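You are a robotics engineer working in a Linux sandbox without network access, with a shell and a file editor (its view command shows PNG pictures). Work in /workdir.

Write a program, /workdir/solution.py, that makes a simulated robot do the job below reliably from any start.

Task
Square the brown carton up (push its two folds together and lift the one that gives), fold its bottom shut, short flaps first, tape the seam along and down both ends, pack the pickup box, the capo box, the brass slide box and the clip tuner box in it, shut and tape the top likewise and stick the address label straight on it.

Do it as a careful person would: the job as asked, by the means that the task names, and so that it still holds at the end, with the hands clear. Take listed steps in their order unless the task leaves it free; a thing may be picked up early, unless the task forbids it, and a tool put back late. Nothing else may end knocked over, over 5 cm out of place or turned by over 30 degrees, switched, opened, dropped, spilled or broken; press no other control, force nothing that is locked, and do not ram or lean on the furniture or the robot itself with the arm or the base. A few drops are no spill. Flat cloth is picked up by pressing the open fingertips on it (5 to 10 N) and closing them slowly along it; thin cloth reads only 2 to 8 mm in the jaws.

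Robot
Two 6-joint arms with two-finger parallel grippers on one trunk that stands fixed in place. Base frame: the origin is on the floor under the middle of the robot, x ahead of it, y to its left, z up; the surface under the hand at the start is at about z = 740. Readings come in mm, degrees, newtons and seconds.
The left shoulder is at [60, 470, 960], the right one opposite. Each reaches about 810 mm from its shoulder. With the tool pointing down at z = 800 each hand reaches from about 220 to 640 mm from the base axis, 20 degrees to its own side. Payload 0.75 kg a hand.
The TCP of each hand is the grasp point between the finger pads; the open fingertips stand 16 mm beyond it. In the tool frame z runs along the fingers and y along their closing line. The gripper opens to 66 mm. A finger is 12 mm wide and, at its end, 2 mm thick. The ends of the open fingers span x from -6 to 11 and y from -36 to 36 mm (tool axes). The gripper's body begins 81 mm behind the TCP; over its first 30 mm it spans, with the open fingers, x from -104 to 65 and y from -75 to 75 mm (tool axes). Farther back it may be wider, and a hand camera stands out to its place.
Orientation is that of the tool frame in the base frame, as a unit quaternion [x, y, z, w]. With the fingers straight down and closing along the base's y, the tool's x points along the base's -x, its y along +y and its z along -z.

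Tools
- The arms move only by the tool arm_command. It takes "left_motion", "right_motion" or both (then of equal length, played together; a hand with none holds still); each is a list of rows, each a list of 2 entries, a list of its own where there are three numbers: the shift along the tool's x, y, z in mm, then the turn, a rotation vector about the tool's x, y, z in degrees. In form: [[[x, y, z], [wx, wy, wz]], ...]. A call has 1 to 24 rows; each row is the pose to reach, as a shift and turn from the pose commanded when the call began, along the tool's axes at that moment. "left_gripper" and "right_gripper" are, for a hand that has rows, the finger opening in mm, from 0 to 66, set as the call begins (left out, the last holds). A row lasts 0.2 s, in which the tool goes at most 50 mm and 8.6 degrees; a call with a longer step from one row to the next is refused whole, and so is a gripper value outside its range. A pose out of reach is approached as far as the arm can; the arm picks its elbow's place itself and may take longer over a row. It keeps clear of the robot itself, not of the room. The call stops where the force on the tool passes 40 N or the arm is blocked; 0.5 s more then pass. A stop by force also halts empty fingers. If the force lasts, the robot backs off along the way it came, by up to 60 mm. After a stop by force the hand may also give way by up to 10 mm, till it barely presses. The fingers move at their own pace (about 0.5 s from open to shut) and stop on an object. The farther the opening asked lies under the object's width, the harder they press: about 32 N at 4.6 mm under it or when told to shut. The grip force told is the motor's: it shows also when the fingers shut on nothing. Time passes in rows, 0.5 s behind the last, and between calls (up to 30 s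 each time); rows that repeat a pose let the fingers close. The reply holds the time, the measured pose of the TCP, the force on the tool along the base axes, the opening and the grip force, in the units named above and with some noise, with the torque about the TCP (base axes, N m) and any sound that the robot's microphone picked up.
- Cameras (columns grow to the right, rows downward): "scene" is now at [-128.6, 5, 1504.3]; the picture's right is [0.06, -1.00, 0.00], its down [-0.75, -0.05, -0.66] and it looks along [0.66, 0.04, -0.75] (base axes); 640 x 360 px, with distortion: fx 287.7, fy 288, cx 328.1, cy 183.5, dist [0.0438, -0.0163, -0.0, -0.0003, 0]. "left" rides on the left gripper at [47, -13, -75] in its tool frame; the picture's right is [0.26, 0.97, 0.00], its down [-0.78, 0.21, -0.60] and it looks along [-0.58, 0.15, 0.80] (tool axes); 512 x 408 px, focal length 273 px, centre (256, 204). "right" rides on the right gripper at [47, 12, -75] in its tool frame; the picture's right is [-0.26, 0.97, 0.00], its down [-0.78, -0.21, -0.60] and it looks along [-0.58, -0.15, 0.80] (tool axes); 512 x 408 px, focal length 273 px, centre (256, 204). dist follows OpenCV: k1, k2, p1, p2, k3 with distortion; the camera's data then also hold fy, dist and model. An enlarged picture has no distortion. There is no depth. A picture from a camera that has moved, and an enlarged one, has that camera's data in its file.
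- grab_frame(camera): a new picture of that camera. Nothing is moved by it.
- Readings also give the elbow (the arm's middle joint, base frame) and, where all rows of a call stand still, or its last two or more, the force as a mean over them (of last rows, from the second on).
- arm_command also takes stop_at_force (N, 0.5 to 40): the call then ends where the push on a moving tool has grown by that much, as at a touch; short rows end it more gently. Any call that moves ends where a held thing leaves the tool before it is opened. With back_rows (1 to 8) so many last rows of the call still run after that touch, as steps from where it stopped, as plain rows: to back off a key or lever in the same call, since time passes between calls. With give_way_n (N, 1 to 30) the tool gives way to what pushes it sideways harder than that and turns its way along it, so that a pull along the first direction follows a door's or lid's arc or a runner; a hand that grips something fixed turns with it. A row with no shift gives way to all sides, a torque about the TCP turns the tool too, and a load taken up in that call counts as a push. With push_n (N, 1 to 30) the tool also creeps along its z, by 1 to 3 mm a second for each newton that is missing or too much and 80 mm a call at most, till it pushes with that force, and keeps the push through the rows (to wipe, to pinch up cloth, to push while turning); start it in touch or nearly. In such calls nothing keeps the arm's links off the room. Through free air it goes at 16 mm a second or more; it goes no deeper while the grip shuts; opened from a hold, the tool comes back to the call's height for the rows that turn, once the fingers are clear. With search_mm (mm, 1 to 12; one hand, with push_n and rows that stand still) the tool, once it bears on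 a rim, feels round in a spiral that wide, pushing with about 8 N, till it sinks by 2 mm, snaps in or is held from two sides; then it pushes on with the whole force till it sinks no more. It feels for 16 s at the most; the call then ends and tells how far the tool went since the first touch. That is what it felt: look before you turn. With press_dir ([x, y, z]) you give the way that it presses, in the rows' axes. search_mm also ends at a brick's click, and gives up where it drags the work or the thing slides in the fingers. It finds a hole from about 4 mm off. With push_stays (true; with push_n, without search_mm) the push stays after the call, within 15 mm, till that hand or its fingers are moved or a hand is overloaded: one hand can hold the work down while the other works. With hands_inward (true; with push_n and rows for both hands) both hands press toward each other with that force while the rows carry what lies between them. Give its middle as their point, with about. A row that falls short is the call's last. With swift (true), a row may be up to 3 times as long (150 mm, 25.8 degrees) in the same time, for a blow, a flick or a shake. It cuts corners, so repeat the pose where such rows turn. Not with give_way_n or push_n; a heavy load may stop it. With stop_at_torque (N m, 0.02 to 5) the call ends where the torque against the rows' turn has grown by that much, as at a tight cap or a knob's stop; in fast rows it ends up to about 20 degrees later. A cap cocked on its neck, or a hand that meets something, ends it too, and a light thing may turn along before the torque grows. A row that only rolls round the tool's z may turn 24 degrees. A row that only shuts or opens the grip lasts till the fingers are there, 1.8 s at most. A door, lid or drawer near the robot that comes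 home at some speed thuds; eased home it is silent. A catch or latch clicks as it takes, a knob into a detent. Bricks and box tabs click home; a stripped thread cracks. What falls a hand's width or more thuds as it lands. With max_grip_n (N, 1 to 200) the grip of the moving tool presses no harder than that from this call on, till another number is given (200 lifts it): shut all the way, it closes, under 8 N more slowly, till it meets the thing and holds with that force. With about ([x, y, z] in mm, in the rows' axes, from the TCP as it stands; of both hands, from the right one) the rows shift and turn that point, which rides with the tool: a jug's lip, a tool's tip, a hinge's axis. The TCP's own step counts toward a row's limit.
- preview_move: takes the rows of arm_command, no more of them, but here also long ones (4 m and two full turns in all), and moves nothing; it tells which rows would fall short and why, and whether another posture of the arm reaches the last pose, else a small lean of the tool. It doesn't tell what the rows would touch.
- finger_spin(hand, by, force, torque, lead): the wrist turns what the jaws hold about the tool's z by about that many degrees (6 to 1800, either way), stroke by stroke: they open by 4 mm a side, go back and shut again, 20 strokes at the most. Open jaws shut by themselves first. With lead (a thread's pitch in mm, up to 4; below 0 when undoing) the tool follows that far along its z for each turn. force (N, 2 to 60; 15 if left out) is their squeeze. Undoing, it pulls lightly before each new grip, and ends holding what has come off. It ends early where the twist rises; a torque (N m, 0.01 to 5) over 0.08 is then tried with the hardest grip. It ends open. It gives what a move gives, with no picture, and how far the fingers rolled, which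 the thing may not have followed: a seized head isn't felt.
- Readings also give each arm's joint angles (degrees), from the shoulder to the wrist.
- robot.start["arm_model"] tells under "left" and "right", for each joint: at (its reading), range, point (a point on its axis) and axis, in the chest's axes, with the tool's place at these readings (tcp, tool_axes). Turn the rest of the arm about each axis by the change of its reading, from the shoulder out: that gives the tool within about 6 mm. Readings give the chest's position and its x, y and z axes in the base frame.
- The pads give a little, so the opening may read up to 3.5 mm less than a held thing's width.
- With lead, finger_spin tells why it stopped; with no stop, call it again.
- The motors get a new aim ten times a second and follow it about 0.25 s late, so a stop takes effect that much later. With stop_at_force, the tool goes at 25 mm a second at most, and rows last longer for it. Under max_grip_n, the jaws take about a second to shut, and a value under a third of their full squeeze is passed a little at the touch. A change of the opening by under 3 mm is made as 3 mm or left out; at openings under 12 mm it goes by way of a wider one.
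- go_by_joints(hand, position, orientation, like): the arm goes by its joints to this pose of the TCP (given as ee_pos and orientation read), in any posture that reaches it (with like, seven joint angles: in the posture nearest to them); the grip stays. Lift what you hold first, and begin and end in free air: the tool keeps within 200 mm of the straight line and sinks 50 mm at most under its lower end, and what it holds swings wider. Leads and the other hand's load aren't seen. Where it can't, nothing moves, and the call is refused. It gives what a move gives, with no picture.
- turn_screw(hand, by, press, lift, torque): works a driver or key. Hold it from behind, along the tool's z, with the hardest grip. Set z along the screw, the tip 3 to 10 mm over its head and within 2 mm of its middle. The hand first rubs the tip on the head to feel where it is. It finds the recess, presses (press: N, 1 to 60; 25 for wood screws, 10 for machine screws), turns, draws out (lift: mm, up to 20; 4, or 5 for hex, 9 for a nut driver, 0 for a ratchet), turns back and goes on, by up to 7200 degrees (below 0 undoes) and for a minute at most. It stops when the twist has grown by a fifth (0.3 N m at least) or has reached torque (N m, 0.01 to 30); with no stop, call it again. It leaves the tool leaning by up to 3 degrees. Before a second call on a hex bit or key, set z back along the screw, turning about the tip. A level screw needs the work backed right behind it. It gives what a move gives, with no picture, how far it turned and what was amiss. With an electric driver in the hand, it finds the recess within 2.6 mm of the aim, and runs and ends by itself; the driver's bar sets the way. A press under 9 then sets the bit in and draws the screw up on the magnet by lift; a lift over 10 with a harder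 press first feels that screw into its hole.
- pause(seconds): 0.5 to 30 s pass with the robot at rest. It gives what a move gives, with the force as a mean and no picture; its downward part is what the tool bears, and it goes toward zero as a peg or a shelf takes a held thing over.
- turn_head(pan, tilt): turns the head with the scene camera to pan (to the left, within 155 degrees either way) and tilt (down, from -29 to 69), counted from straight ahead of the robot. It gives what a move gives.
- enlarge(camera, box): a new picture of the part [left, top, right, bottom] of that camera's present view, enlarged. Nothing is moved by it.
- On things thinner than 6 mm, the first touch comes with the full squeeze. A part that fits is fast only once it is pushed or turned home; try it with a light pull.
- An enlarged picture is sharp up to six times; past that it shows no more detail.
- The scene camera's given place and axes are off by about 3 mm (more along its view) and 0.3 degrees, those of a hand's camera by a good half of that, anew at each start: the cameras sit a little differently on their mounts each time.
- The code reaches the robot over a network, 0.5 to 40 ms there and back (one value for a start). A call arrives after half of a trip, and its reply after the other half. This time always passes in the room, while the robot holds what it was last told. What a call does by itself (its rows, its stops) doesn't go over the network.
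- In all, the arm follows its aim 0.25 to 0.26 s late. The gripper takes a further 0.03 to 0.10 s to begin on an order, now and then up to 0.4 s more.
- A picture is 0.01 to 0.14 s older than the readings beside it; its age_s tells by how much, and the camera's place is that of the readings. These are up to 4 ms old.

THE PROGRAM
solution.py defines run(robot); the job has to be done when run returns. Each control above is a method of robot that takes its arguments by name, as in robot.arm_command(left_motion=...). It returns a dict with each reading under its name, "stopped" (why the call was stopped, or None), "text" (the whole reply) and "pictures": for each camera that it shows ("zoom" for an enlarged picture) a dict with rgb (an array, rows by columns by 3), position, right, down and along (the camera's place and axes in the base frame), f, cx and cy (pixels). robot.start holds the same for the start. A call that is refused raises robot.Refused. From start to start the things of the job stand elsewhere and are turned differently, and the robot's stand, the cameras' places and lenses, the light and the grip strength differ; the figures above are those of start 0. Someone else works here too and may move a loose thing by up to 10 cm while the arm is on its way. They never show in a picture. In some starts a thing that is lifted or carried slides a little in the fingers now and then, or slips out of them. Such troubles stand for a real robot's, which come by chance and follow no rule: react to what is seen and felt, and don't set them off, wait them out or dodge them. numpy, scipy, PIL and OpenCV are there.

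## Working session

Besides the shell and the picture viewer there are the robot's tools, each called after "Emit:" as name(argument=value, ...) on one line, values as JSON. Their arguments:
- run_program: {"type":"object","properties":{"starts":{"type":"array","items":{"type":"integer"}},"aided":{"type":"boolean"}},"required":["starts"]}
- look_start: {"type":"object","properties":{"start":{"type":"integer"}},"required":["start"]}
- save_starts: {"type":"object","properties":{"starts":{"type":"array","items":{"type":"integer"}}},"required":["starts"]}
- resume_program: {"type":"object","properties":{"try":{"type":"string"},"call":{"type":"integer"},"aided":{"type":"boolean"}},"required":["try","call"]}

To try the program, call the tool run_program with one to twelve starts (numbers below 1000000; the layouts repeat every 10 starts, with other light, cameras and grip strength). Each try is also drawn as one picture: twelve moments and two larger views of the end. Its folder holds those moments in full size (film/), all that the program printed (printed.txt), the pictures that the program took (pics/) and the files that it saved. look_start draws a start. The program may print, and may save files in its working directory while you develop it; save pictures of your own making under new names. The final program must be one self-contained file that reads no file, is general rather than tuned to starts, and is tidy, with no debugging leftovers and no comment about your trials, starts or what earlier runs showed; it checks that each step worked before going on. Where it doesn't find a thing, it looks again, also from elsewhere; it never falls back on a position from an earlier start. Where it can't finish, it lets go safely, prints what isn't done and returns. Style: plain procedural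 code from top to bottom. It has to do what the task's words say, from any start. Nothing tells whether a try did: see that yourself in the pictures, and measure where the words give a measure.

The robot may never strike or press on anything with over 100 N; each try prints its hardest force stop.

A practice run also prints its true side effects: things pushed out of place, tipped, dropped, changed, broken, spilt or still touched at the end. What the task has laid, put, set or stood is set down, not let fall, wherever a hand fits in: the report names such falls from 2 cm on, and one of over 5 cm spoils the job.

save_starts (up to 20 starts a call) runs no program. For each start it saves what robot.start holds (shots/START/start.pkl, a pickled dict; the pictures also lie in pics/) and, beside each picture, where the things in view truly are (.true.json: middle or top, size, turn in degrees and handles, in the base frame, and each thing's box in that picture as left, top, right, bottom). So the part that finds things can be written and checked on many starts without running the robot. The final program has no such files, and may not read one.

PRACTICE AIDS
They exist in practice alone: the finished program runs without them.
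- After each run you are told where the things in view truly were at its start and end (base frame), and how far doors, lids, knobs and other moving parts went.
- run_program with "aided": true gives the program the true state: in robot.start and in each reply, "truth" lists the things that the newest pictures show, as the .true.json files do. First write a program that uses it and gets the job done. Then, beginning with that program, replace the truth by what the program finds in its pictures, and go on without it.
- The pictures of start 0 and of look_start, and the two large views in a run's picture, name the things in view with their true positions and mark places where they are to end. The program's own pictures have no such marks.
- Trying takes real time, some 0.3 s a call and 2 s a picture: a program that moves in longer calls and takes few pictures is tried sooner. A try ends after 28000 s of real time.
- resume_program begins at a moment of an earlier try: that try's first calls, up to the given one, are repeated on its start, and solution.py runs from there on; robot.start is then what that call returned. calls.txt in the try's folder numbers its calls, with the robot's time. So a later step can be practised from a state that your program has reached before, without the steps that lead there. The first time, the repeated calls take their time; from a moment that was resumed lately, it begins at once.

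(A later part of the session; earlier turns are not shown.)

```bash
cd /workdir && cat src/20_cam.py src/30_see.py src/40_find.py
```

```text
# ---------------------------------------------------------------- cameras

def as_view(picture, camera="scene"):
    rotation = Rotation.from_matrix(np.column_stack([picture[k] for k in ("right", "down", "along")])).as_matrix()
    return SimpleNamespace(rgb=np.asarray(picture["rgb"]), frame=pose(picture["position"], rotation),
                           f=picture["f"], centre=vec(picture["cx"], picture["cy"]) - 0.5, camera=camera)


def corrected(view, error):
    return SimpleNamespace(**{**vars(view), "frame": error @ view.frame})


def project(view, points):
    local = place(inverse(view.frame), points)
    return view.centre + view.f * local[..., :2] / np.maximum(local[..., 2:], 1)


def on_plane(view, pixels, point, normal=UP):
    """Where the rays through the pixels meet a plane."""
    flat = (np.asarray(pixels, float) - view.centre) / view.f
    rays = flat @ view.frame[:3, :2].T + view.frame[:3, 2]
    origin = view.frame[:3, 3]
    return origin + rays * ((point - origin) @ normal / (rays @ normal))[..., None]


def look(point, height):
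    """An enlarged picture from the head camera that is so many mm high at a point."""
    size = np.array(S.head.rgb.shape[1::-1])
    half = size * min(height * S.head.f / place(inverse(S.head.frame), point)[2] / size[1], 1) / 2
    middle = np.clip(project(S.head, point), half, size - half)
    reply = S.robot.enlarge(camera="scene", box=[int(v) for v in np.r_[middle - half, middle + half]])
    return corrected(as_view(reply["pictures"]["zoom"]), S.head_error)


def camera_error(hand, joints):
    return tool_pose(hand, joints + S.offset[hand]) @ S.mount_error[hand] @ inverse(read_pose(hand, joints))


def hand_look(hand):
    """A picture from a hand's camera, with the place where that camera truly is."""
    view = as_view(S.robot.grab_frame(camera=hand)["pictures"][hand], hand)
    return corrected(view, camera_error(hand, read_joints(hand)))


def grey(view):
    return cv2.cvtColor(view.rgb, cv2.COLOR_RGB2GRAY)


def local_contrast(image):
    mean = cv2.GaussianBlur(image.astype(np.float32), (0, 0), 8)
    return np.clip(128 + 200 * (image - mean) / (mean + 10), 0, 255).astype(np.uint8)


# ---------------------------------------------------------------- calibration

LEAFLET_LEAN = 30
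# Places and rolls of a hand's camera, on its own side, from which it looks at the leaflet.
STATIONS = (((430, 50, 1000), 135), ((300, 100, 1150), 180), ((300, 100, 1150), 0), ((300, 300, 980), -90),
            ((430, 330, 1100), 180), ((430, 330, 1100), 90), ((300, 300, 980), 90))


def find_leaflet():
    """The middle of the leaflet: the densest patch of print behind the work."""
    view = look(vec(730, 0, 860), 560)
    corners = cv2.goodFeaturesToTrack(local_contrast(grey(view)), 400, 0.05, 3)[:, 0]
    points = on_plane(view, corners, UP * 870)
    near = np.linalg.norm(points[:, None] - points, axis=2) < 220
    return np.median(points[near[near.sum(1).argmax()]], axis=0)


def match_print(reference, view):
    """Pixels of the same flat print in two pictures, or None."""
    first, second = grey(reference), grey(view)
    sift = cv2.SIFT_create(2000, contrastThreshold=0.02)
    (keys_a, marks_a), (keys_b, marks_b) = sift.detectAndCompute(first, None), sift.detectAndCompute(second, None)
    pairs = [m for m, n in cv2.BFMatcher().knnMatch(marks_b, marks_a, k=2) if m.distance < 0.8 * n.distance]
    here = np.float32([keys_a[m.trainIdx].pt for m in pairs])
    there = np.float32([keys_b[m.queryIdx].pt for m in pairs])
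    corners = cv2.goodFeaturesToTrack(first, 400, 0.03, 6)[:, 0]
    for tolerance in (2.0, 0.6, 0.6):
        mapping, fits = cv2.findHomography(here, there, cv2.RANSAC, tolerance) if len(here) >= 15 else (None, None)
        if mapping is None or fits.sum() < 15:
            return None
        result = here[fits[:, 0] > 0], there[fits[:, 0] > 0]
        warped = cv2.warpPerspective(second, mapping, first.shape[::-1], flags=cv2.WARP_INVERSE_MAP | cv2.INTER_CUBIC)
        moved, found, error = cv2.calcOpticalFlowPyrLK(local_contrast(cv2.GaussianBlur(first, (0, 0), 0.9)),
                                                       local_contrast(warped), corners, None, maxLevel=1)
        good = (found[:, 0] > 0) & (error[:, 0] < 15)
        here, there = corners[good], cv2.perspectiveTransform(moved[None], mapping)[0][good]
    return result if len(result[0]) >= 30 else None


def fit_errors(reference, middle, shots, touches):
    """Find the errors of the head camera and of each arm's mount, joints and camera. Returns the misfit in pixels."""
    spread = np.r_[3, 3, 3, 0.3, 0.3, 0.3, 30, 0.1, 100,
                   [2, 1, 1, 4, 4, 4, 2, 2, 2, 0.2, 0.2, 0.2, 4, 4, 4, 0.5, 0.5, 0.5] * 2]

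    def adopt(values):
        x = values * spread
        S.head_error = pose(reference.frame[:3, 3] + x[:3], turn(x[3:6])) @ pose(-reference.frame[:3, 3])
        for hand, y in zip(HANDS, x[9:].reshape(2, 18)):
            S.joints[hand], S.offset[hand] = S.joints[hand] + y[:6] - S.offset[hand], y[:6]
            S.mount_error[hand] = pose(y[6:9], turn(y[9:12]))
            S.base[hand] = pose(shoulder(hand) + y[12:15], turn(y[15:])) @ pose(-shoulder(hand))
        leaning = turn(UP, x[6]) @ turn(Y, LEAFLET_LEAN + x[7])
        return middle + leaning[:, 0] * x[8], leaning

    def printed(pixels, point, leaning):
        return on_plane(corrected(reference, S.head_error), pixels, point, leaning[:, 0])

    def misfit(values):
        plane = adopt(values)
        errors = [(project(corrected(view, camera_error(hand, joints)), printed(here, *plane)) - there).ravel()
                  * 6 / np.sqrt(len(here)) for hand, joints, view, here, there in shots]
        heights = [place(tool_pose(hand, joints + S.offset[hand]), TIP)[2] - TABLE for hand, joints in touches]
        return np.r_[values, heights, np.concatenate(errors)]

    values = least_squares(misfit, least_squares(misfit, np.zeros(len(spread))).x, loss="soft_l1").x
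    point, leaning = adopt(values)
    centre = printed(np.vstack([shot[3] for shot in shots]), point, leaning).mean(0)
    S.leaflet = flat_pose(*(centre - leaning[:, 2] * (centre[2] - TABLE) / leaning[2, 2])[:2], bearing(leaning[:, 0]))
    return np.linalg.norm(misfit(values)[len(values) + len(touches):]) / 6 / np.sqrt(len(shots))


def shoot_leaflet(hand, reference, middle):
    """Pictures of the leaflet from a hand in several postures, matched with the head camera's."""
    shots = []
    for (x, y, z), roll in STATIONS:
        eye = vec(min(x, middle[0] - 290), y * SIDE[hand] + middle[1] / 2, z)
        camera = pose(eye, axes(middle - eye, -UP) @ turn(UP, roll * SIDE[hand]))
        joints = joints_for(hand, camera @ inverse(S.mount[hand]))
        if joint_margin(hand, joints) > 3 and room_for(hand, [joints]) > 20:
            travel(hand, joints, gap=66)
            view = as_view(S.robot.grab_frame(camera=hand)["pictures"][hand], hand)
            matched = match_print(reference, view)
            if matched:
                shots.append((hand, read_joints(hand), view, *matched))
    park(hand)
    return shots


def feel_table(hand):
    """Joint readings at which the fingertips rest on bare spots of the table."""
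    touches = []
    for wish in ((300, 250), (560, 250)):
        view = look(vec(440, 330 * SIDE[hand], TABLE), 520)
        bare = cv2.distanceTransform(colours(view)["table"].astype(np.uint8), cv2.DIST_L2, 3)
        spots = on_plane(view, np.argwhere(bare > 26)[::5, ::-1], UP * TABLE)
        for spot in sorted(spots, key=lambda spot: np.linalg.norm(spot[:2] - vec(1, SIDE[hand]) * wish))[:300]:
            above = tip_at(spot + UP * 110, pointing(0))
            if joint_margin(hand, joints_for(hand, above)) > 3 and room_for(hand, [joints_for(hand, above)]) > 15:
                travel(hand, above, gap=0)
                if not nudge(hand, -UP * 92, step=12):
                    push(hand, -UP, 3, hold=12)
                    touches += [(hand, read_joints(hand))] * bool(abs(place(actual(hand), TIP)[2] - TABLE) < 14)
                move(**{hand: above})
                break
        park(hand)
    return touches


def calibrate():
    """Find how far the arms truly are from their readings, by the leaflet's print and the table's top."""
    S.blocks["things"] = block(flat_pose(600, 0, 0), (900, 1400, 90))
    park(*HANDS)
    S.robot.turn_head(pan=0, tilt=45)
    S.head = as_view(S.robot.grab_frame(camera="scene")["pictures"]["scene"])
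    S.white["scene"] = white_point(look(vec(480, 0, TABLE), 900))
    for _ in range(3):
        S.head_error = np.eye(4)
        middle = find_leaflet()
        S.blocks["leaflet"] = block(flat_pose(middle[0] + 20, middle[1], 0), (260, 480, 270))
        reference = look(middle, 420)
        shots = [shoot_leaflet(hand, reference, middle) for hand in HANDS]
        if min(map(len, shots)) >= 4 and fit_errors(reference, middle, sum(shots, []), []) < 1.5:
            break
    else:
        raise Failed("the arms could not be calibrated on the leaflet")
    S.blocks["leaflet"] = block(S.leaflet @ pose(0, turn(Y, LEAFLET_LEAN)) @ pose(X * 80), (160, 480, 315))
    fit_errors(reference, middle, sum(shots, []), feel_table("left") + feel_table("right"))
    del S.blocks["things"]

# ---------------------------------------------------------------- colours and outlines

# Ranges of hue (degrees) and saturation, in logarithmic colour ratios with white at zero.
COLOURS = {"table": (-175, -130, 0.16, 0.37), "green": (-165, -128, 0.37, 9), "blue": (115, 160, 0.2, 9),
           "red": (-25, 12, 0.45, 9), "brown": (-80, -38, 0.21, 0.56), "orange": (-68, -45, 0.56, 9),
           "yellow": (-90, -70, 0.6, 9)}


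def colour_ratios(view):
    light = np.log(cv2.GaussianBlur(view.rgb.astype(np.float32), (0, 0), 0.8) + 4)
    return np.dstack([light[..., 0] - light[..., 1], light[..., 2] - light[..., 1], light[..., 1]])


def white_point(view):
    """The colour ratios and brightness that white has in a picture, judged by the green table."""
    ratios = colour_ratios(view)
    return np.median(ratios[(ratios[..., 0] < -0.11) & (ratios[..., 1] < 0)], axis=0) + (0.23, 0.12, 0.84)


def colours(view):
    """A mask for each colour, and for white and dark."""
    ratios = colour_ratios(view) - S.white[view.camera]
    hue, strength = np.degrees(np.arctan2(ratios[..., 1], ratios[..., 0])), np.hypot(ratios[..., 0], ratios[..., 1])
    masks = {name: (hue > a) & (hue <= b) & (strength > c) & (strength <= d) for name, (a, b, c, d) in COLOURS.items()}
    masks["white"] = (strength < 0.16) & (ratios[..., 2] > -0.6)
    masks["dark"] = (strength < 0.2) & (ratios[..., 2] < -0.85) & ~masks["table"]
    return masks


def prism(outline, low, high):
    """The faces of a prism over a convex outline with an even number of corners, as quadrangles."""
    bottom, top = (np.c_[outline, np.full(len(outline), z)] for z in (low, high))
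    sides = [[bottom[i - 1], bottom[i], top[i], top[i - 1]] for i in range(len(outline))]
    caps = [ring[[i, i + 1, -i - 2, -i - 1]] for ring in (bottom, top) for i in range(len(outline) // 2 - 1)]
    return np.array(sides + caps)


def cuboid(size, x=0.0, y=0.0, low=0.0):
    return prism(vec([1, 1], [-1, 1], [-1, -1], [1, -1]) * size[:2] / 2 + (x, y), low, low + size[2])


def drum(x, y, radius, low, high):
    angles = np.arange(0, 360, 22.5)
    return prism(np.c_[x + radius * cos(angles), y + radius * sin(angles)], low, high)


def outline(view, faces):
    """The pixels that these faces cover."""
    mask = np.zeros(view.rgb.shape[:2], np.uint8)
    for corners in np.round(project(view, faces) * 16).clip(-1e6, 1e6).astype(np.int32):
        cv2.fillConvexPoly(mask, corners, 1, cv2.LINE_8, 4)
    return mask


def covered(view, faces, weights):
    """The sum of the weights over the pixels that the faces cover."""
    mask = outline(view, faces)
    return cv2.mean(weights, mask)[0] * cv2.countNonZero(mask)


def climb(merit, start, steps, rounds=2):
    """The values near start with the highest merit; steps gives the scale of each."""
    best = np.array(start, float)
    for k in range(rounds):
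        simplex = np.vstack([np.zeros(len(best)), np.eye(len(best)) * (-0.5) ** k])
        found = minimize(lambda x: -merit(best + x * steps), simplex[0], method="Nelder-Mead",
                         options={"initial_simplex": simplex, "xatol": 0.03, "fatol": 1e9, "adaptive": True})
        best = best + found.x * steps
    return best, -found.fun


def blobs(view, mask, height, least):
    """The patches of a mask that cover at least so many mm^2 of a level plane, largest first, as points."""
    mask = cv2.morphologyEx(mask.astype(np.uint8), cv2.MORPH_OPEN, np.ones((2, 2)))
    mask = cv2.morphologyEx(mask, cv2.MORPH_CLOSE, np.ones((5, 5)))
    found = []
    for contour in cv2.findContours(mask, cv2.RETR_EXTERNAL, cv2.CHAIN_APPROX_NONE)[0]:
        points = on_plane(view, contour[:, 0], UP * height)[:, :2].astype(np.float32)
        found.append((cv2.contourArea(points), points))
    return [points for area, points in sorted(found, key=lambda entry: -entry[0]) if area >= least]


def rectangle(points):
    """The middle, length, width and bearing of the smallest rectangle round the points."""
    middle, (a, b), angle = cv2.minAreaRect(points)
    return vec(*middle), max(a, b), min(a, b), angle if a >= b else angle + 90


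# ---------------------------------------------------------------- the things on the table

BOXES = {"pickup": ("blue", vec(95, 54, 36)), "capo": ("red", vec(95, 50, 26)),
         "brass slide": ("yellow", vec(72, 34, 34)), "clip tuner": ("green", vec(68, 52, 30))}
LABEL, LABEL_HEIGHT = vec(114, 76, 0), 815.0
# The tape gun's frame has its origin in the roller, x from the handle to the roller, z along the axle.
ROLL_AT = vec(-106, 59, 0)
ROLL, HANDLE = drum(*ROLL_AT[:2], 54, -24, 24), cuboid(vec(126, 22, 32), -229, 33.6, -16)


def evidence(masks, *names):
    """Per pixel: 1 for these colours, 0 for print and for what may be the robot, -1 for other colours."""
    mine = np.any([masks[name] for name in names], axis=0)
    foreign = np.any([masks[name] for name in COLOURS if name not in names], axis=0)
    return mine.astype(np.float32) - foreign


def fit_lying(view, parts, guesses):
    """The place on the table where parts, each a pair of faces and pixel weights, fit best, and how well."""
    def merit(values):
        return sum(covered(view, place(flat_pose(*values), faces), weights) for faces, weights in parts)

    values, score = climb(merit, max(guesses, key=merit), vec(5, 5, 5))
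    frame = flat_pose(*values)
    seen = sum(covered(view, place(frame, faces), np.maximum(np.abs(weights), 0.2)) for faces, weights in parts)
    return frame, score / max(seen, 1)


def refit(view, frame, size, weights):
    """The shift and turn in its own frame with which a block fits best, and the mean weight that it then covers."""
    weights = weights.astype(np.float32)

    def faces(values):
        return place(frame @ flat_pose(*values, 0), cuboid(size))

    change, score = climb(lambda values: covered(view, faces(values), weights) - np.sum((values * (2, 1, 1)) ** 2),
                          np.zeros(3), vec(4, 4, 3))
    return change, score / max(outline(view, faces(change)).sum(), 1)


def on_table(points, margin=0):
    """Whether a patch lies on the part of the table that is in front of the leaflet or beside it."""
    middle = np.r_[points.mean(0), TABLE]
    ahead, aside, _ = place(inverse(S.leaflet), middle)
    return 150 < middle[0] < 850 and abs(middle[1]) < 680 and (ahead < -margin or abs(aside) > 230 + ahead * 0.25)


def find_box(view, name, floor=TABLE):
    """The pose and size of a box as it lies, on whichever face, or None."""
    colour, size = BOXES[name]
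    weights = evidence(colours(view), colour)
    if S.gun is not None:
        weights[outline(view, place(S.gun, np.vstack([ROLL, HANDLE * (1.02, 1, 1.3)]))) > 0] = 0
    found = []
    for points in [points for points in blobs(view, weights > 0, floor + 15, 700) if on_table(points)][:2]:
        hull = cv2.convexHull(points)[:, 0]
        weights[cv2.erode(outline(view, [np.c_[hull, np.full(len(hull), floor + 15)]]), np.ones((5, 5))) > 0] = 1
        guesses = [np.r_[points.mean(0) + (shift, 0), yaw] for yaw in range(0, 180, 15) for shift in (0, -15)]
        for bonus, lying in ((1.05, size), (1, size[[0, 2, 1]]), (1, size[[1, 2, 0]])):
            faces = cuboid(lying, low=floor - TABLE)
            frame, quality = fit_lying(view, [(faces, weights)], guesses)
            found.append((bonus * covered(view, place(frame, faces), weights), quality, frame, lying))
    _, quality, frame, lying = max(found, key=lambda entry: entry[0], default=(0, 0, None, None))
    return block(shifted(frame, UP * (floor - TABLE)), lying) if quality > 0.6 else None


def find_gun(view):
    """The pose of the tape gun lying on its side, or None."""
    masks = colours(view)
    for points in blobs(view, masks["orange"], TABLE + 30, 4000)[:3]:
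        level = pose(UP * 29 - ROLL_AT)
        parts = [(place(level, ROLL), evidence(masks, "orange", "red")), (place(level, HANDLE), evidence(masks, "red"))]
        frame, quality = fit_lying(view, parts, [np.r_[points.mean(0), yaw] for yaw in range(0, 360, 5)])
        if quality > 0.6:
            return frame @ level
    return None


def find_label(view):
    """The middle of the label on its feeder, with x from the free end into the feeder, or None."""
    masks = colours(view)
    patches = cv2.morphologyEx(masks["white"].astype(np.uint8), cv2.MORPH_CLOSE, np.ones((5, 5)))
    for points in blobs(view, cv2.morphologyEx(patches, cv2.MORPH_OPEN, np.ones((11, 11))), LABEL_HEIGHT, 6000):
        middle, length, width, yaw = rectangle(points)
        if abs(length - LABEL[0]) < 15 and abs(width - LABEL[1]) < 15 and on_table(points, 40):
            weights = np.where(masks["white"], 1, -1).astype(np.float32)
            weights[outline(view, place(flat_pose(*middle, yaw, LABEL_HEIGHT), cuboid(LABEL * 0.88))) > 0] = 1
            frame = fit_lying(view, [(cuboid(LABEL, low=LABEL_HEIGHT - TABLE), weights)], [np.r_[middle, yaw]])[0]
            feeder = cuboid(vec(120, 118, 75), 26)
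            body = (~(masks["table"] | masks["white"])).astype(np.float32) - masks["table"]
            ends = frame, frame @ flat_pose(0, 0, 180, 0)
            frame = max(ends, key=lambda end: covered(view, place(end, feeder), body))
            return shifted(frame, UP * (LABEL_HEIGHT - TABLE))
    return None


def seek(finder, near=None, height=520):
    """What the finder sees: near a point first, then anywhere on the table, at last from the hands."""
    for point in [near] * (near is not None) + [vec(440, y, TABLE) for y in (0, -360, 360)]:
        found = finder(look(point, height if point is near else 520))
        if found is not None:
            return found
    for hand in [hand for hand in HANDS if hand not in S.busy]:
        for y in (380, 150):
            travel(hand, pose((330, y * SIDE[hand], 1050), pointing(-SIDE[hand] * 30, 10)), gap=66)
            found = finder(hand_look(hand))
            park(hand)
            if found is not None:
                return found
    return None


def gun_pose():
    """Where the tape gun is, on the table or in the right hand."""
    return actual("right") @ inverse(S.gun_grip) if S.gun is None else S.gun


def note_gun(frame):
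    S.gun = frame
    S.blocks["roll"] = block(frame @ pose(ROLL_AT - UP * 29), (104, 104, 54))
    S.blocks["handle"] = block(frame @ pose((-231, 33.6, -29)), (130, 22, 46))
    S.blocks["roller"] = block(frame @ pose((-25, 15, -29)), (80, 60, 56))


def survey():
    """Find the tape gun, the label and the boxes that are not packed yet."""
    park(*HANDS)
    views = [look(vec(440, y, TABLE), 520) for y in (-360, 360)]

    def locate(name, finder, views):
        found = next((found for found in map(finder, views) if found is not None), None)
        found = seek(finder) if found is None else found
        need(found is not None, f"the {name} was not found")
        return found

    note_gun(locate("tape gun", find_gun, views))
    S.label = locate("label", find_label, views[::-1])
    S.blocks["feeder"] = block(S.label @ pose((24, 0, TABLE - LABEL_HEIGHT)), (124, 118, 75))
    S.blocks["label"] = block(S.label @ pose((-42, 0, TABLE - LABEL_HEIGHT)), (34, 80, 78))
    for name in S.unpacked:
        S.blocks[name] = locate(name + " box", lambda view: find_box(view, name), views)
```

```bash
cd /workdir && cat dev/harness.py tmp/whole.py dev/l.sh; ls; ls tries | tail -30
```

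```text
"""dev harness: loads src/*.py as one module P, wraps the robot, checkpoints"""
import sys,os,glob,pickle,types,builtins,traceback,time
import numpy as np, cv2
np.set_printoptions(precision=1,suppress=True,linewidth=170)
def source(): return ''.join(open(f).read() for f in sorted(glob.glob('/workdir/src/*.py')))
def load():
    m=types.ModuleType('prog'); sys.modules['prog']=m; src=source(); fn=f'/tmp/prog_{os.getpid()}.py'; open(fn,'w').write(src)
    exec(compile(src,fn,'exec'),m.__dict__); return m
P=load(); S=P.S
def out(*a):
    with open('out.txt','a') as f: builtins.print(*a,file=f)
P.print=out
class D: n=0; truth={}; last={}; pics=[]; tag=''
class Proxy:
    def __init__(s,r): s._r=r; s.start=r.start; s.Refused=r.Refused
    def __getattr__(s,name):
        def f(**k):
            D.n+=1
            r=getattr(s._r,name)(**k)
            if r.get('stopped'): out(f'  [{D.n}] STOP',r['stopped'].replace('the force on the tool passed its limit ','').replace(' (the readings are from after the stop)','').replace('; the commanded pose is now the measured one',''))
            for key in r:
                if 'out of reach' in key or key=='heard' and set(r[key].replace(',','').split())-{'rip','snap'}: out(f'  [{D.n}]',key,':',r[key])
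            if 'truth' in r and r['pictures']:
                D.last={t['name'].replace('brown carton ',''):t for t in r['truth']}; D.truth.update(D.last)
            if r['pictures']:
                with open('views.pkl','ab') as fh: pickle.dump(dict(n=D.n,tag=D.tag,png={k:cv2.imencode('.png',np.asarray(v['rgb']))[1] for k,v in r['pictures'].items()},truth=D.last if 'truth' in r else None,pic={k:{a:b for a,b in v.items() if a!='rgb'} for k,v in r['pictures'].items()},head_error=getattr(S,'head_error',None),joints=dict(getattr(S,'joints',{})),cam_error=P.camera_error(k['camera'],P.read_joints(k['camera'])) if k.get('camera') in getattr(S,'mount_error',{}) else np.eye(4)),fh)
            return r
        return f
def ckpt(name,quiet=False):
    d={k:v for k,v in vars(S).items() if k!='robot'}; d['reading']={k:v for k,v in d['reading'].items() if k!='pictures'}
    pickle.dump(dict(S=d,n=D.n,truth=D.truth),open(f'ck_{name}.pkl','wb')); quiet or out(f'CKPT {name} {D.n} t={S.reading["time_s"]}')
def restore(path,robot=None):
    d=pickle.load(open('/workdir/runs/'+path,'rb')); vars(S).update(d['S']); D.n=d['n']; D.truth=d['truth']; S.robot=robot
    if 'backdrop' in d['S'] and 'backdrop_masks' not in d['S']:
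        lk=P.look; P.look=lambda p,h:S.backdrop; P.note_backdrop(); P.look=lk
    if hasattr(S,'white') and not isinstance(S.white,dict):
        n=int(path.split('/')[0].split('start')[1]); st=pickle.load(open(f'/workdir/shots/{n}/start.pkl','rb')) if os.path.exists(f'/workdir/shots/{n}') else None
        S.white={'scene':S.white,**{h:P.white_point(P.as_view(st['pictures'][h])) if st else S.white for h in P.HANDS}}
        for v in (S.head,getattr(S,'backdrop',S.head)): v.camera='scene'
def main(robot,body,ck=None):
    robot=Proxy(robot)
    try:
        if ck: restore(ck,robot)
        else: P.begin(robot)
        body()
    except Exception as e: out(repr(e),[f'{f.name}:{f.line[:60]}' for f in traceback.extract_tb(e.__traceback__) if 'harness' not in f.filename][-4:])
def flaps():
    t=D.last; c=t.get('brown carton',{})
    out('   T',' '.join(f"{''.join(w[0] for w in k.split())}={v['now']:.0f}" for k,v in t.items() if 'now' in v and abs(v['now'])>1.5 and k not in('back wall',)),'|',c.get('centre'),c.get('yaw'),c.get('tilt'),*[v for k,v in t.items() if 'tape' in k and 'gun' not in k])
def rep(tag='',hs=('left','right')):
    s=f'[{D.n}] {tag}'
    for h in hs:
        a,b=P.actual(h),P.aim(h); s+=f" | {h[0]} {a[:3,3]} e{a[:3,3]-b[:3,3]} r{P.turn_vector(a[:3,:3]@b[:3,:3].T)} gap{P.gap_of(h)}"
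    out(s)
def views(run):
    """all pictures of a run as corrected views with truth"""
    from PIL import Image
    res=[]; files=sorted(glob.glob(f'/workdir/runs/{run}/pics/*.png'),key=lambda f:int(os.path.basename(f).split('_')[0])); files=[f for f in files if not os.path.basename(f).startswith('000')]
    with open(f'/workdir/runs/{run}/views.pkl','rb') as f:
        while 1:
            try: d=pickle.load(f)
            except EOFError: return res
            for k,p in d['pic'].items():
                rgb=cv2.imdecode(d['png'][k],1) if 'png' in d else np.array(Image.open(files.pop(0)).convert('RGB'))
                v=P.corrected(P.as_view(dict(p,rgb=rgb),'scene' if k=='zoom' else k),d['head_error'] if k in('zoom','scene') else d.get('cam_error',np.eye(4)))
                v.n,v.tag,v.truth,v.kind,v.joints=d['n'],d['tag'],d['truth'],k,d['joints']; res.append(v)
class Fake:
    """ideal robot for dry runs of motions"""
    class Refused(Exception): pass
    def __init__(s,start): s.start=start; s.r={k:v for k,v in start.items() if k!='truth'}; s.r['pictures']={}; s.rows=0
    def put(s,h,T):
        q0=np.array(s.r[h+'_joint angles'])[P.READ_JOINTS]; q=P.joints_for(h,S.base[h]@T,q0)
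        assert q is not None,'fake: out of reach'
        if abs(q-q0).max()>30: builtins.print('!! jump',h,q0,q,D.n)
        if ((q<P.LIMITS[0]+.2)|(q>P.LIMITS[1]-.2)).any(): builtins.print('!! limit',h,q,D.n)
        s.r[h+'_joint angles']=np.insert(q,2,0).tolist(); s.r[h+'_ee_pos']=T[:3,3].tolist(); s.r[h+'_orientation']=P.Rotation.from_matrix(T[:3,:3]).as_quat().tolist()
    def arm_command(s,**k):
        for h in P.HANDS:
            last=S.sent[h]
            if h+'_gripper' in k: s.r[h+'_finger_gap']=k[h+'_gripper']
            for d,w in k.get(h+'_motion',[]):
                T=S.sent[h]@P.pose(d,P.turn(np.array(w))); c=P.inverse(last)@T; last=T; s.rows+=1
                if np.linalg.norm(c[:3,3])>50 or np.linalg.norm(P.turn_vector(c[:3,:3]))>8.6: builtins.print('!! row too long',h,D.n)
                s.put(h,T)
        return dict(s.r)
    def go_by_joints(s,hand,position,orientation,like): s.put(hand,P.pose(position,P.Rotation.from_quat(orientation).as_matrix())); return dict(s.r)
    def turn_head(s,**k): return dict(s.r)
    def pause(s,**k): return dict(s.r)
    def grab_frame(s,camera): return dict(s.r,pictures={camera:pickle.load(open('/workdir/shots/0/start.pkl','rb'))['pictures'][camera]})
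    def enlarge(s,**k): return dict(s.r,pictures={'zoom':s.grab_frame('scene')['pictures']['scene']})

PAL=dict(table=(40,80,50),green=(0,255,0),blue=(0,80,255),red=(255,0,0),brown=(200,160,110),orange=(255,120,0),yellow=(255,255,0),white=(255,255,255),dark=(70,70,70))
def seg(v):
    im=np.zeros_like(v.rgb); im[:]=(120,0,120)
    for k,m in P.colours(v).items(): im[m]=PAL[k]
    return im
def draw(v,faces,col=(0,255,255),im=None,k=1):
    if im is None: im=cv2.resize(v.rgb,None,fx=k,fy=k,interpolation=cv2.INTER_CUBIC)
    cv2.polylines(im,list(np.round(((P.project(v,faces)+.5)*k-.5)*16).astype(np.int32)),True,col,1,cv2.LINE_AA,4); return im
def sheet(ims,cols,sc=1,fn='/workdir/tmp/a.png'):
    h=max(i.shape[0] for i in ims); w=max(i.shape[1] for i in ims); M=np.zeros((-(-len(ims)//cols)*h,cols*w,3),np.uint8)
    for k,i in enumerate(ims): M[k//cols*h:k//cols*h+i.shape[0],k%cols*w:k%cols*w+i.shape[1]]=i
    cv2.imwrite(fn,cv2.resize(M,None,fx=sc,fy=sc,interpolation=cv2.INTER_AREA)[...,::-1])
def away(): S.robot.turn_head(pan=150,tilt=-25)
def replay(V):
    """make look() return the saved view whose centre is nearest to the point"""
    def look(p,h):
        return min(V,key=lambda v:np.linalg.norm(P.project(v,p)-(320,179))+300*abs(np.log(358*P.place(P.inverse(v.frame),p)[2]/v.f/h)))
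    P.look=look
def brief(x):
    if isinstance(x,np.ndarray) and x.shape==(4,4): return f'({x[0,3]:.0f},{x[1,3]:.0f},{x[2,3]:.0f}|{P.bearing(x[:,0]):.1f})'
    if isinstance(x,(tuple,list)) and len(x) and any(x[-1] is y for y in P.STAGES): return '..'
    if isinstance(x,list) and len(x) and isinstance(x[0],tuple): return f'<{len(x)}>'
    if isinstance(x,(tuple,list)): return '['+' '.join(map(brief,x[:6]))+']'
    if isinstance(x,np.ndarray): return str(x) if x.size<7 else '..'
    if isinstance(x,float): return f'{x:.2f}'
    return '..' if isinstance(x,types.SimpleNamespace) or callable(x) or isinstance(x,types.GeneratorType) else str(x)
def spy(*names,after=None,pic=None):
    for name in names:
        def w(*a,_f=getattr(P,name),_n=name,**k):
            ckpt(f'{D.n}_{_n}',True)
            r=_f(*a,**k); out(f'[{D.n}] {_n}',*map(brief,a),'->',brief(r))
            if after: after()
            return r
        setattr(P,name,w)
def peek(p=None,h=420):
    D.tag='peek'; P.look(P.vec(S.work[0,3],-40,860) if p is None else P.vec(*p),h); D.tag=''; flaps()
def steps(*names):
    for n in names:
        f,*a=n if isinstance(n,tuple) else (n,)
        getattr(P,f)(*a); ckpt(f+''.join(str(int(x)) for x in a))
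pr=builtins.print
def trace(p=None,h=420,names=('move',),hands=True):
    """picture + truth after every move"""
    for name in names:
        def w(*a,_f=getattr(P,name),**k):
            r=_f(*a,**k); hs=[x for x in P.HANDS if k.get(x) is not None]
            fr=[f for f in traceback.extract_stack() if 'prog_' in f.filename or 'solution' in f.filename]
            if hs: out(f'[{D.n}] {fr[-1].name}',*[f'{x[0]}{P.actual(x)[:3,3]} lag{P.lag(x)} r{P.turn_vector(P.actual(x)[:3,:3]@P.aim(x)[:3,:3].T).round()}' for x in hs]); peek(p,h)
            return r
        setattr(P,name,w)
def fest(h):
    """force that the tool exerts, from the joints' lag"""
    q=P.read_joints(h)+S.offset[h]; qs=P.joints_for(h,S.base[h]@S.sent[h],P.read_joints(h))-P.read_joints(h)
    l0=P.spring_lead(h,q,np.zeros(3))[0]; A=np.column_stack([P.spring_lead(h,q,e)[0]-l0 for e in np.eye(3)])
    return np.linalg.lstsq(A,qs-l0,rcond=None)[0]

def gunlog(top):
    G=P.inverse(top)@P.gun_pose(); out('      roller',G[:3,3],'lean',round(np.degrees(np.arctan2(G[0,0],-G[2,0]))),'gap',P.gap_of('right'),'F',fest('right')@top[:3,:3],'L',P.place(P.inverse(top),P.fingertips('left')),fest('left')@top[:3,:3],D.last.get('brown carton',{}).get('centre'))
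def farlook(rim):
    top=P.see_carton(rim,[P.SHUT])[0]; eye=P.place(top,(P.END+110,-150,40)); cam=P.pose(eye,P.axes(P.place(top,(P.END,0,-35))-eye,-P.UP))
    q=max((P.joints_for('right',cam@P.pose(0,P.turn(P.UP,r))@P.inverse(S.mount['right'])) for r in (0,90,-90,180)),key=lambda q:min(P.joint_margin('right',q),10)+(q is not None and min(P.room_for('right',[q]),30)))
    P.travel('right',q,66); D.tag='peek'; P.hand_look('right'); D.tag=''

def state():
    t=D.last; c=t.get('brown carton',{})
    return ' '.join(f"{''.join(w[0] for w in k.split())}={v['now']:.0f}" for k,v in t.items() if 'now' in v and abs(v['now'])>2.5 and abs(v['now']-90)>2.5 and k not in('back wall',))+f" @{np.array(c.get('centre',[0,0])[:2]).astype(int)} {c.get('yaw')}"
def whole(robot,ck=None,first=0,last=99,names=('drag_flat','slide_gun','open_tube','carry_box','sway_tube','shift_carton','fold_short_flap','fold_long_flap','hold_shut','take_gun','start_tape','end_tape','is_taped','turn_over','take_label','label_error'),gaze=True):
    """the real run(), with a checkpoint per step and per named function"""
    robot=Proxy(robot); log=[]
    for name in names:
        def w(*a,_f=getattr(P,name),_n=name,**k):
            n=D.n; ckpt(f'{n}_{_n}',True)
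            try: r=_f(*a,**k)
            except Exception: log.append(f'{n}:{_n}!'); raise
            x=[str(v) for v in a if isinstance(v,(str,int))][:2]
            log.append(f"{n}:{_n.replace('fold_','').replace('_flap','').replace('carry_box','')}{'('+x[0][:6]+')' if x else ''}"+('='+brief(r) if _n in('open_tube','is_taped','label_error') else '')); return r
        setattr(P,name,w)
    def wrapped(i,name,f):
        def g():
            ckpt(f'{D.n}_step{i}',True); n=D.n
            try: f()
            except Exception as e: log.append('EXC '+'>'.join(f.name for f in traceback.extract_tb(e.__traceback__) if 'harness' not in f.filename)+('' if isinstance(e,P.Failed) else repr(e))); raise
            finally:
                if i>1 or log: out(f'{n} s{i}',*log,state() if i in(2,4,7) else '')
                log.clear()
        return name,g
    P.STEPS=tuple(wrapped(i,*s) for i,s in enumerate(P.STEPS))[first:last+1]
    if ck: restore(ck,robot); P.begin=lambda r:None
    try: P.run(robot)
    except Exception as e: out('CRASH',repr(e))
    ckpt(f'{D.n}_end',True)
    if gaze: away()
import sys; sys.path.insert(0,'/workdir/dev')
from harness import *
def run(robot): whole(robot)
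#!/bin/bash
# l.sh [n]: out.txt of the last batch
cd /workdir; N=${1:-$(ls runs | sort -V | tail -1 | cut -d_ -f1)}; for d in runs/${N}_*; do echo "== $d"; cat $d/out.txt | grep -v "${2:-zzzz}" | cut -c1-${3:-190}; done
dev
out.txt
pics
runs
shots
solution.py
src
start0
tmpls: cannot access 'tries': No such file or directory
```

```bash
cd /workdir && cat src/50_boxes.py src/75_flip.py
```

```text
# ---------------------------------------------------------------- moving the boxes

def corners_of(item):
    frame, size = item
    return place(frame, cuboid(size)[-2:].reshape(-1, 3))


def rim_of(item):
    """Points along a block's upper and lower edges."""
    corners = corners_of(item).reshape(2, 4, 3)
    return np.linspace(corners, np.roll(corners, 1, axis=1), 4, endpoint=False).reshape(-1, 3)


def box_grips(size):
    """Tool poses, in a box's frame, that grip it across its width; the plainest come first."""
    return [flat_pose(0, 0, end, 0) @ tip_at(vec(share * size[0], 0, max(size[2] - 23, 6)), pointing(0, pitch))
            for pitch in range(0, 49, 12) for share in (0, 0.14, -0.14, 0.28, -0.28) for end in (0, 180)]


def room_to_lower(hand, tool, height, gap, blocks):
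    """The clearance of the hand, that far open, as it comes straight down to the pose; 0 if the arm cannot."""
    if path_joints(hand, [shifted(tool, UP * height), tool])[1] < 3:
        return 0
    points = [place(shifted(tool, UP * z), hand_points(gap)) for z in range(0, height + 1, 20)]
    return clearance(np.vstack(points), blocks)


def was_blocked(frame):
    return any(apart(frame, blocked) < 8 and turned(frame, blocked) < 8 for blocked in S.blocked)


def plan_carry(name, goals, walls=None, frame=None):
    """A hand, its grip on the box, and the first of the goals (pose, height to come from) that it can take it to."""
    frame, size = S.blocks[name][0] if frame is None else frame, S.blocks[name][1]
    others = [item for key, item in S.blocks.items() if key != name]
    picks = [(room_to_lower(hand, frame @ held, 60, min(size[1] + 12, 66), others), hand, held)
             for held in box_grips(size) for hand in HANDS if not was_blocked(frame @ held)]
    picks = sorted((pick for pick in picks if pick[0] > 2), key=lambda pick: -min(pick[0], 5.5))
    for goal, height in goals:
        for (_, hand, held), either in product(picks, (goal, goal @ flat_pose(0, 0, 180, 0))):
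            if not was_blocked(goal) and room_to_lower(hand, either @ held, height, size[1] + 8, walls or others) > 2:
                return hand, held, either, height
    return None


def box_again(view, name, frame, size):
    """The pose of a box in a new picture, or None if it does not show where it was thought to be.

    Glare can take the colour from its top, so its white print counts as well.
    """
    masks = colours(view)
    coloured = np.any([masks[colour] for colour in COLOURS], axis=0)
    weights = np.select([masks[BOXES[name][0]] | masks["white"], coloured, masks["dark"]], [1, -1, -0.6], 0.2)
    change, share = refit(view, frame, size, weights)
    return frame @ flat_pose(*change, 0) if np.abs(change).max() < 10 and share > -0.3 else None


def holds(hand, size):
    return abs(gap_of(hand) - size[1] + 1) < 5


def pick_box(name, hand, held):
    """Look at the box from above, grip it and lift it. False if it is no longer there or was missed."""
    frame, size = S.blocks[name]
    travel(hand, shifted(frame @ held, UP * 60), gap=66)
    for height in (60, 33):
        move(**{hand: shifted(frame @ held, UP * height)}, step=15)
        seen = box_again(hand_look(hand), name, frame, size)
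        frame = box_again(look(frame[:3, 3], 260), name, frame, size) if seen is None else seen
        if frame is None:
            return False
    for height in (16, 0):
        if move(**{hand: shifted(frame @ held, UP * height)}, step=8, hold=1, grips={hand: min(size[1] + 12, 66)}) \
                or np.linalg.norm(lag(hand)) > 6:
            break
    else:
        grip(hand, 0)
    if S.gap[hand] > 0 or not holds(hand, size):
        S.blocked.append(S.blocks[name][0] @ held)
        grip(hand, 66)
        nudge(hand, UP * 60, step=15)
        return False
    S.held[hand], S.load[hand] = place(inverse(held), rim_of(block(np.eye(4), size))), (1.0, TIP)
    del S.blocks[name]
    if nudge(hand, UP * 50, step=12) and not holds(hand, size):
        empty_hand(hand)
        return False
    return True


def empty_hand(hand):
    S.held[hand], S.load[hand], S.contact[hand] = np.zeros((0, 3)), (0.0, TIP), TIP


def lower_box(hand, tool, height):
    """Lower the hand till the box in it stands. Returns how high over the pose that was."""
    for z in [*range(height - 40, 15, -40), 10, 4, -1, -5]:
        if move(**{hand: shifted(tool, UP * z)}, step=12) or lag(hand)[2] > 4:
            break
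    return actual(hand)[2, 3] - tool[2, 3]


def carry_box(name, hand, held, goal, height):
    """Take a box to the goal and set it down there, or back where it was if something is in the way."""
    home, size = S.blocks[name]
    if not pick_box(name, hand, held):
        return
    for frame, above in ((goal, height), (home, 60)):
        travel(hand, shifted(frame @ held, UP * above), pace=0.7)
        if not holds(hand, size):
            break
        if lower_box(hand, frame @ held, above) < 18 or frame is home:
            grip(hand, min(size[1] + 10, 66))
            S.blocks[name] = block(frame, size)
            empty_hand(hand)
        move(**{hand: shifted(frame @ held, UP * above)}, step=15)
        if name in S.blocks:
            break
        S.blocked += [goal, goal @ flat_pose(0, 0, 180, 0)]
    empty_hand(hand)


def free_spots(name, zone, handy=False):
    """Places on the bare table, away from the zone's points, where a box could wait; the nearest come first."""
    frame, size = S.blocks[name]
    view = look(vec(440, np.sign(frame[1, 3]) * 360, TABLE), 620)
    masks = colours(view)
    bare = cv2.dilate(masks["table"].astype(np.uint8), np.ones((3, 3))) | outline(view, place(frame, cuboid(size + 8)))
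    others = [item for key, item in S.blocks.items() if key not in (name, "table")]
    wish = vec(400, 280 * np.sign(frame[1, 3]), TABLE) if handy else frame[:3, 3]
    spots = [vec(x, y * np.sign(frame[1, 3]), TABLE) for x in range(260, 660, 20) for y in range(120, 620, 20)]
    for spot in sorted(spots, key=lambda spot: np.linalg.norm(spot - wish)):
        for yaw in (0, 90, 45, 135):
            goal = flat_pose(*spot[:2], yaw)
            points = rim_of(block(goal, size + (10, 30, 0)))
            pixels = project(view, points[points[:, 2] < TABLE + 1]).astype(int)
            if ((pixels >= 0) & (pixels < bare.shape[::-1])).all() and bare[pixels[:, 1], pixels[:, 0]].all() \
                    and clearance(points, others) > 8 and clearance(zone, [block(goal, size)]) > 16:
                yield goal, 60


def clear_zone(zone):
    """Set aside the boxes that lie at these points."""
    for _ in range(12):
        in_the_way = [name for name in S.unpacked if clearance(zone, [S.blocks[name]]) < 7]
        if not in_the_way:
            return
        for name in in_the_way:
            plan = plan_carry(name, free_spots(name, zone))
            if plan:
                carry_box(name, *plan)
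                break
        else:
            break
        survey()
    raise Failed("no room could be made for the carton")


# ---------------------------------------------------------------- turning the carton over

DIAGONAL = np.degrees(np.arctan2(WIDTH, LENGTH))
CORNER_SPAN, CORNER_HEIGHT = 240.0, 60.0


def at_corners(middle, azimuth, rolled, tilt, squeeze=0.0, out=0.0):
    """Both hands' open fingers astride opposite upright edges of the carton, which is rolled about the line between."""
    across = heading(azimuth)
    spin = turn(across, -rolled)
    side = spin @ heading(azimuth + 90)
    return {hand: (tip_at(middle - s * (across * (CORNER_SPAN / 2 + out) + side * 11),
                          axes(across * s * cos(tilt) - spin @ UP * sin(tilt), side * s)), across * s * squeeze)
            for hand, s in SIDE.items()}


def between_hands():
    return abs(np.linalg.norm(fingertips("left") - fingertips("right")) - CORNER_SPAN) < 12


def turn_over(top):
    """Squeeze the carton between two edges, roll it over in the air and set it down on its taped bottom."""
    start, azimuth = top[:3, 3] - UP * CORNER_HEIGHT, bearing(top[:, 0]) - DIAGONAL
    high, end = vec(440, -20, 1015), vec(S.work[0, 3] - 5, 0, TABLE + CORNER_HEIGHT - 2)
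    lift = [at_corners(start * (1 - t) + high * t + UP * 40 * sin(180 * t), azimuth * (1 - t) - 88 * t, 0,
                       35 - 20 * t, 10) for t in np.linspace(0, 1, 7)]
    over = [at_corners(high, -88, rolled, 15 * cos(rolled), 10) for rolled in range(0, 181, 15)]
    down = [at_corners(high * (1 - t) + end * t, -88 + 26 * t, 180, -15 - 30 * min(1.5 * t, 1), 10)
            for t in np.linspace(0, 1, 7)]
    ready = at_corners(start, azimuth, 0, 35, out=50)
    for hand in HANDS:
        travel(hand, ready[hand][0], 66)
    if apart(see_carton(BOTTOM_UP, [SHUT])[0], top) > 8:
        return
    move_both([at_corners(start, azimuth, 0, 35, out=6), lift[0]], step=6, hold=2)
    if not between_hands():
        return move_both([ready])
    for stations in (lift, over, down):
        for _ in range(3):
            if not move_both(stations, step=12, swing=5, hold=1):
                break
            stations = stations[np.argmin([np.abs(station["left"][0] - aim("left")).sum() for station in stations]):]
    move_both([at_corners(end + UP * z, -62, 180, -45, out=out) for z, out in ((0, 4), (5, 45), (60, 80))], step=10)
    S.blocks["carton"] = block(flat_pose(*end[:2], -62 - DIAGONAL), (LENGTH + 6, WIDTH + 6, UPRIGHT + FLAP + 3))


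def flip_carton():
    for _ in range(4):
        park(*HANDS)
        if stands_upright():
            return
        turn_over(see_carton(BOTTOM_UP, [SHUT])[0])
    raise Failed("the carton could not be turned over")


def stands_upright():
    """Whether the carton stands on its bottom with its flaps up, rather than on its flaps."""
    view = look(vec(S.work[0, 3], -30, TABLE + 100), 500)
    fits = [find_standing(view, rim, flaps) for rim, flaps in ((UPRIGHT, OPEN), (BOTTOM_UP, SHUT))]
    need(any(fits), "the carton is no longer standing where it can be seen")
    return under_tape(view, max(filter(None, fits), key=lambda fit: fit[2])[0] @ pose(UP * BOTTOM_UP)) < 0.3


# ---------------------------------------------------------------- packing

FLOOR = TABLE + 7


def packing_spots(name, footprint):
    """Places for a box along the carton's middle, on its floor or on a packed box; the lowest come first."""
    size = S.blocks[name][1]
    packed = [S.blocks[key] for key in BOXES if key not in S.unpacked]
    spots = []
    for along in (-54, 54) if size[0] > 80 else (-45, 45, -54, 54, -25, 25, 0):
        frame = footprint @ pose(X * along)
        under = [(spot, extent) for spot, extent in packed
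                 if abs(place(inverse(frame), spot[:3, 3])[0]) < (size[0] + extent[0]) / 2 + 2]
        level, bearer = max([(item[0][2, 3] + item[1][2], item) for item in under], key=lambda entry: entry[0],
                            default=(FLOOR, None))
        goal = shifted(frame, UP * (level - TABLE))
        steady = bearer is None or clearance([goal[:3, 3] - UP * 10], [bearer]) < -8
        if steady and level + size[2] < TABLE + UPRIGHT - 11:
            spots.append((goal, int(TABLE + UPRIGHT + FLAP + 15 - level)))
    return sorted(spots, key=lambda spot: -spot[1])


def walls_of(footprint):
    """The open carton's four walls with their upright flaps, as obstacles."""
    half = vec(LENGTH, WIDTH, 0) / 2 + 98
    return [block(footprint @ pose(-inward * half), np.where(inward == 0, (600, 600, UPRIGHT + FLAP), 200))
            for inward in INWARD]


def seen_inside(name, hand, footprint):
    """Look down into the carton for a box that has slipped out: roughly where it is in there, or None."""
    for along, aside, pitch in ((-20, 0, -30), (40, -30, -45), (70, 30, -45)):
        tool = footprint @ pose((along * SIDE[hand], aside, 232), pointing(90 + 90 * SIDE[hand], pitch))
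        if joint_margin(hand, joints_for(hand, tool)) > 2:
            travel(hand, tool, 66)
            view = hand_look(hand)
            opening = outline(view, place(footprint, cuboid(vec(LENGTH - 20, WIDTH - 20, 0), low=UPRIGHT + FLAP)))
            for points in blobs(view, colours(view)[BOXES[name][0]] & (opening > 0), TABLE + 55, 400)[:1]:
                middle, _, _, yaw = rectangle(points)
                return block(flat_pose(*middle, yaw, FLOOR), BOXES[name][1])
    return None


def pack_boxes():
    for _ in range(14):
        if not S.unpacked:
            break
        survey()
        name, footprint = S.unpacked[0], see_carton(UPRIGHT, [OPEN])[0] @ pose(-UP * UPRIGHT)
        inside = packing_spots(name, footprint), walls_of(footprint)
        halfway = (spot for spot in free_spots(name, work_zone(), handy=True) if plan_carry(name, *inside, spot[0]))
        plan = plan_carry(name, *inside) or plan_carry(name, halfway)
        need(plan is not None, f"the {name} box is out of reach")
        carry_box(name, *plan)
        lying = S.blocks.get(name) or seen_inside(name, plan[0], footprint)
        if lying and clearance([lying[0][:3, 3]], [S.blocks["carton"]]) < -3:
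            S.blocks[name] = lying
            S.unpacked.remove(name)
    need(not S.unpacked, "the boxes could not all be packed")
    for name in BOXES:
        del S.blocks[name]
```

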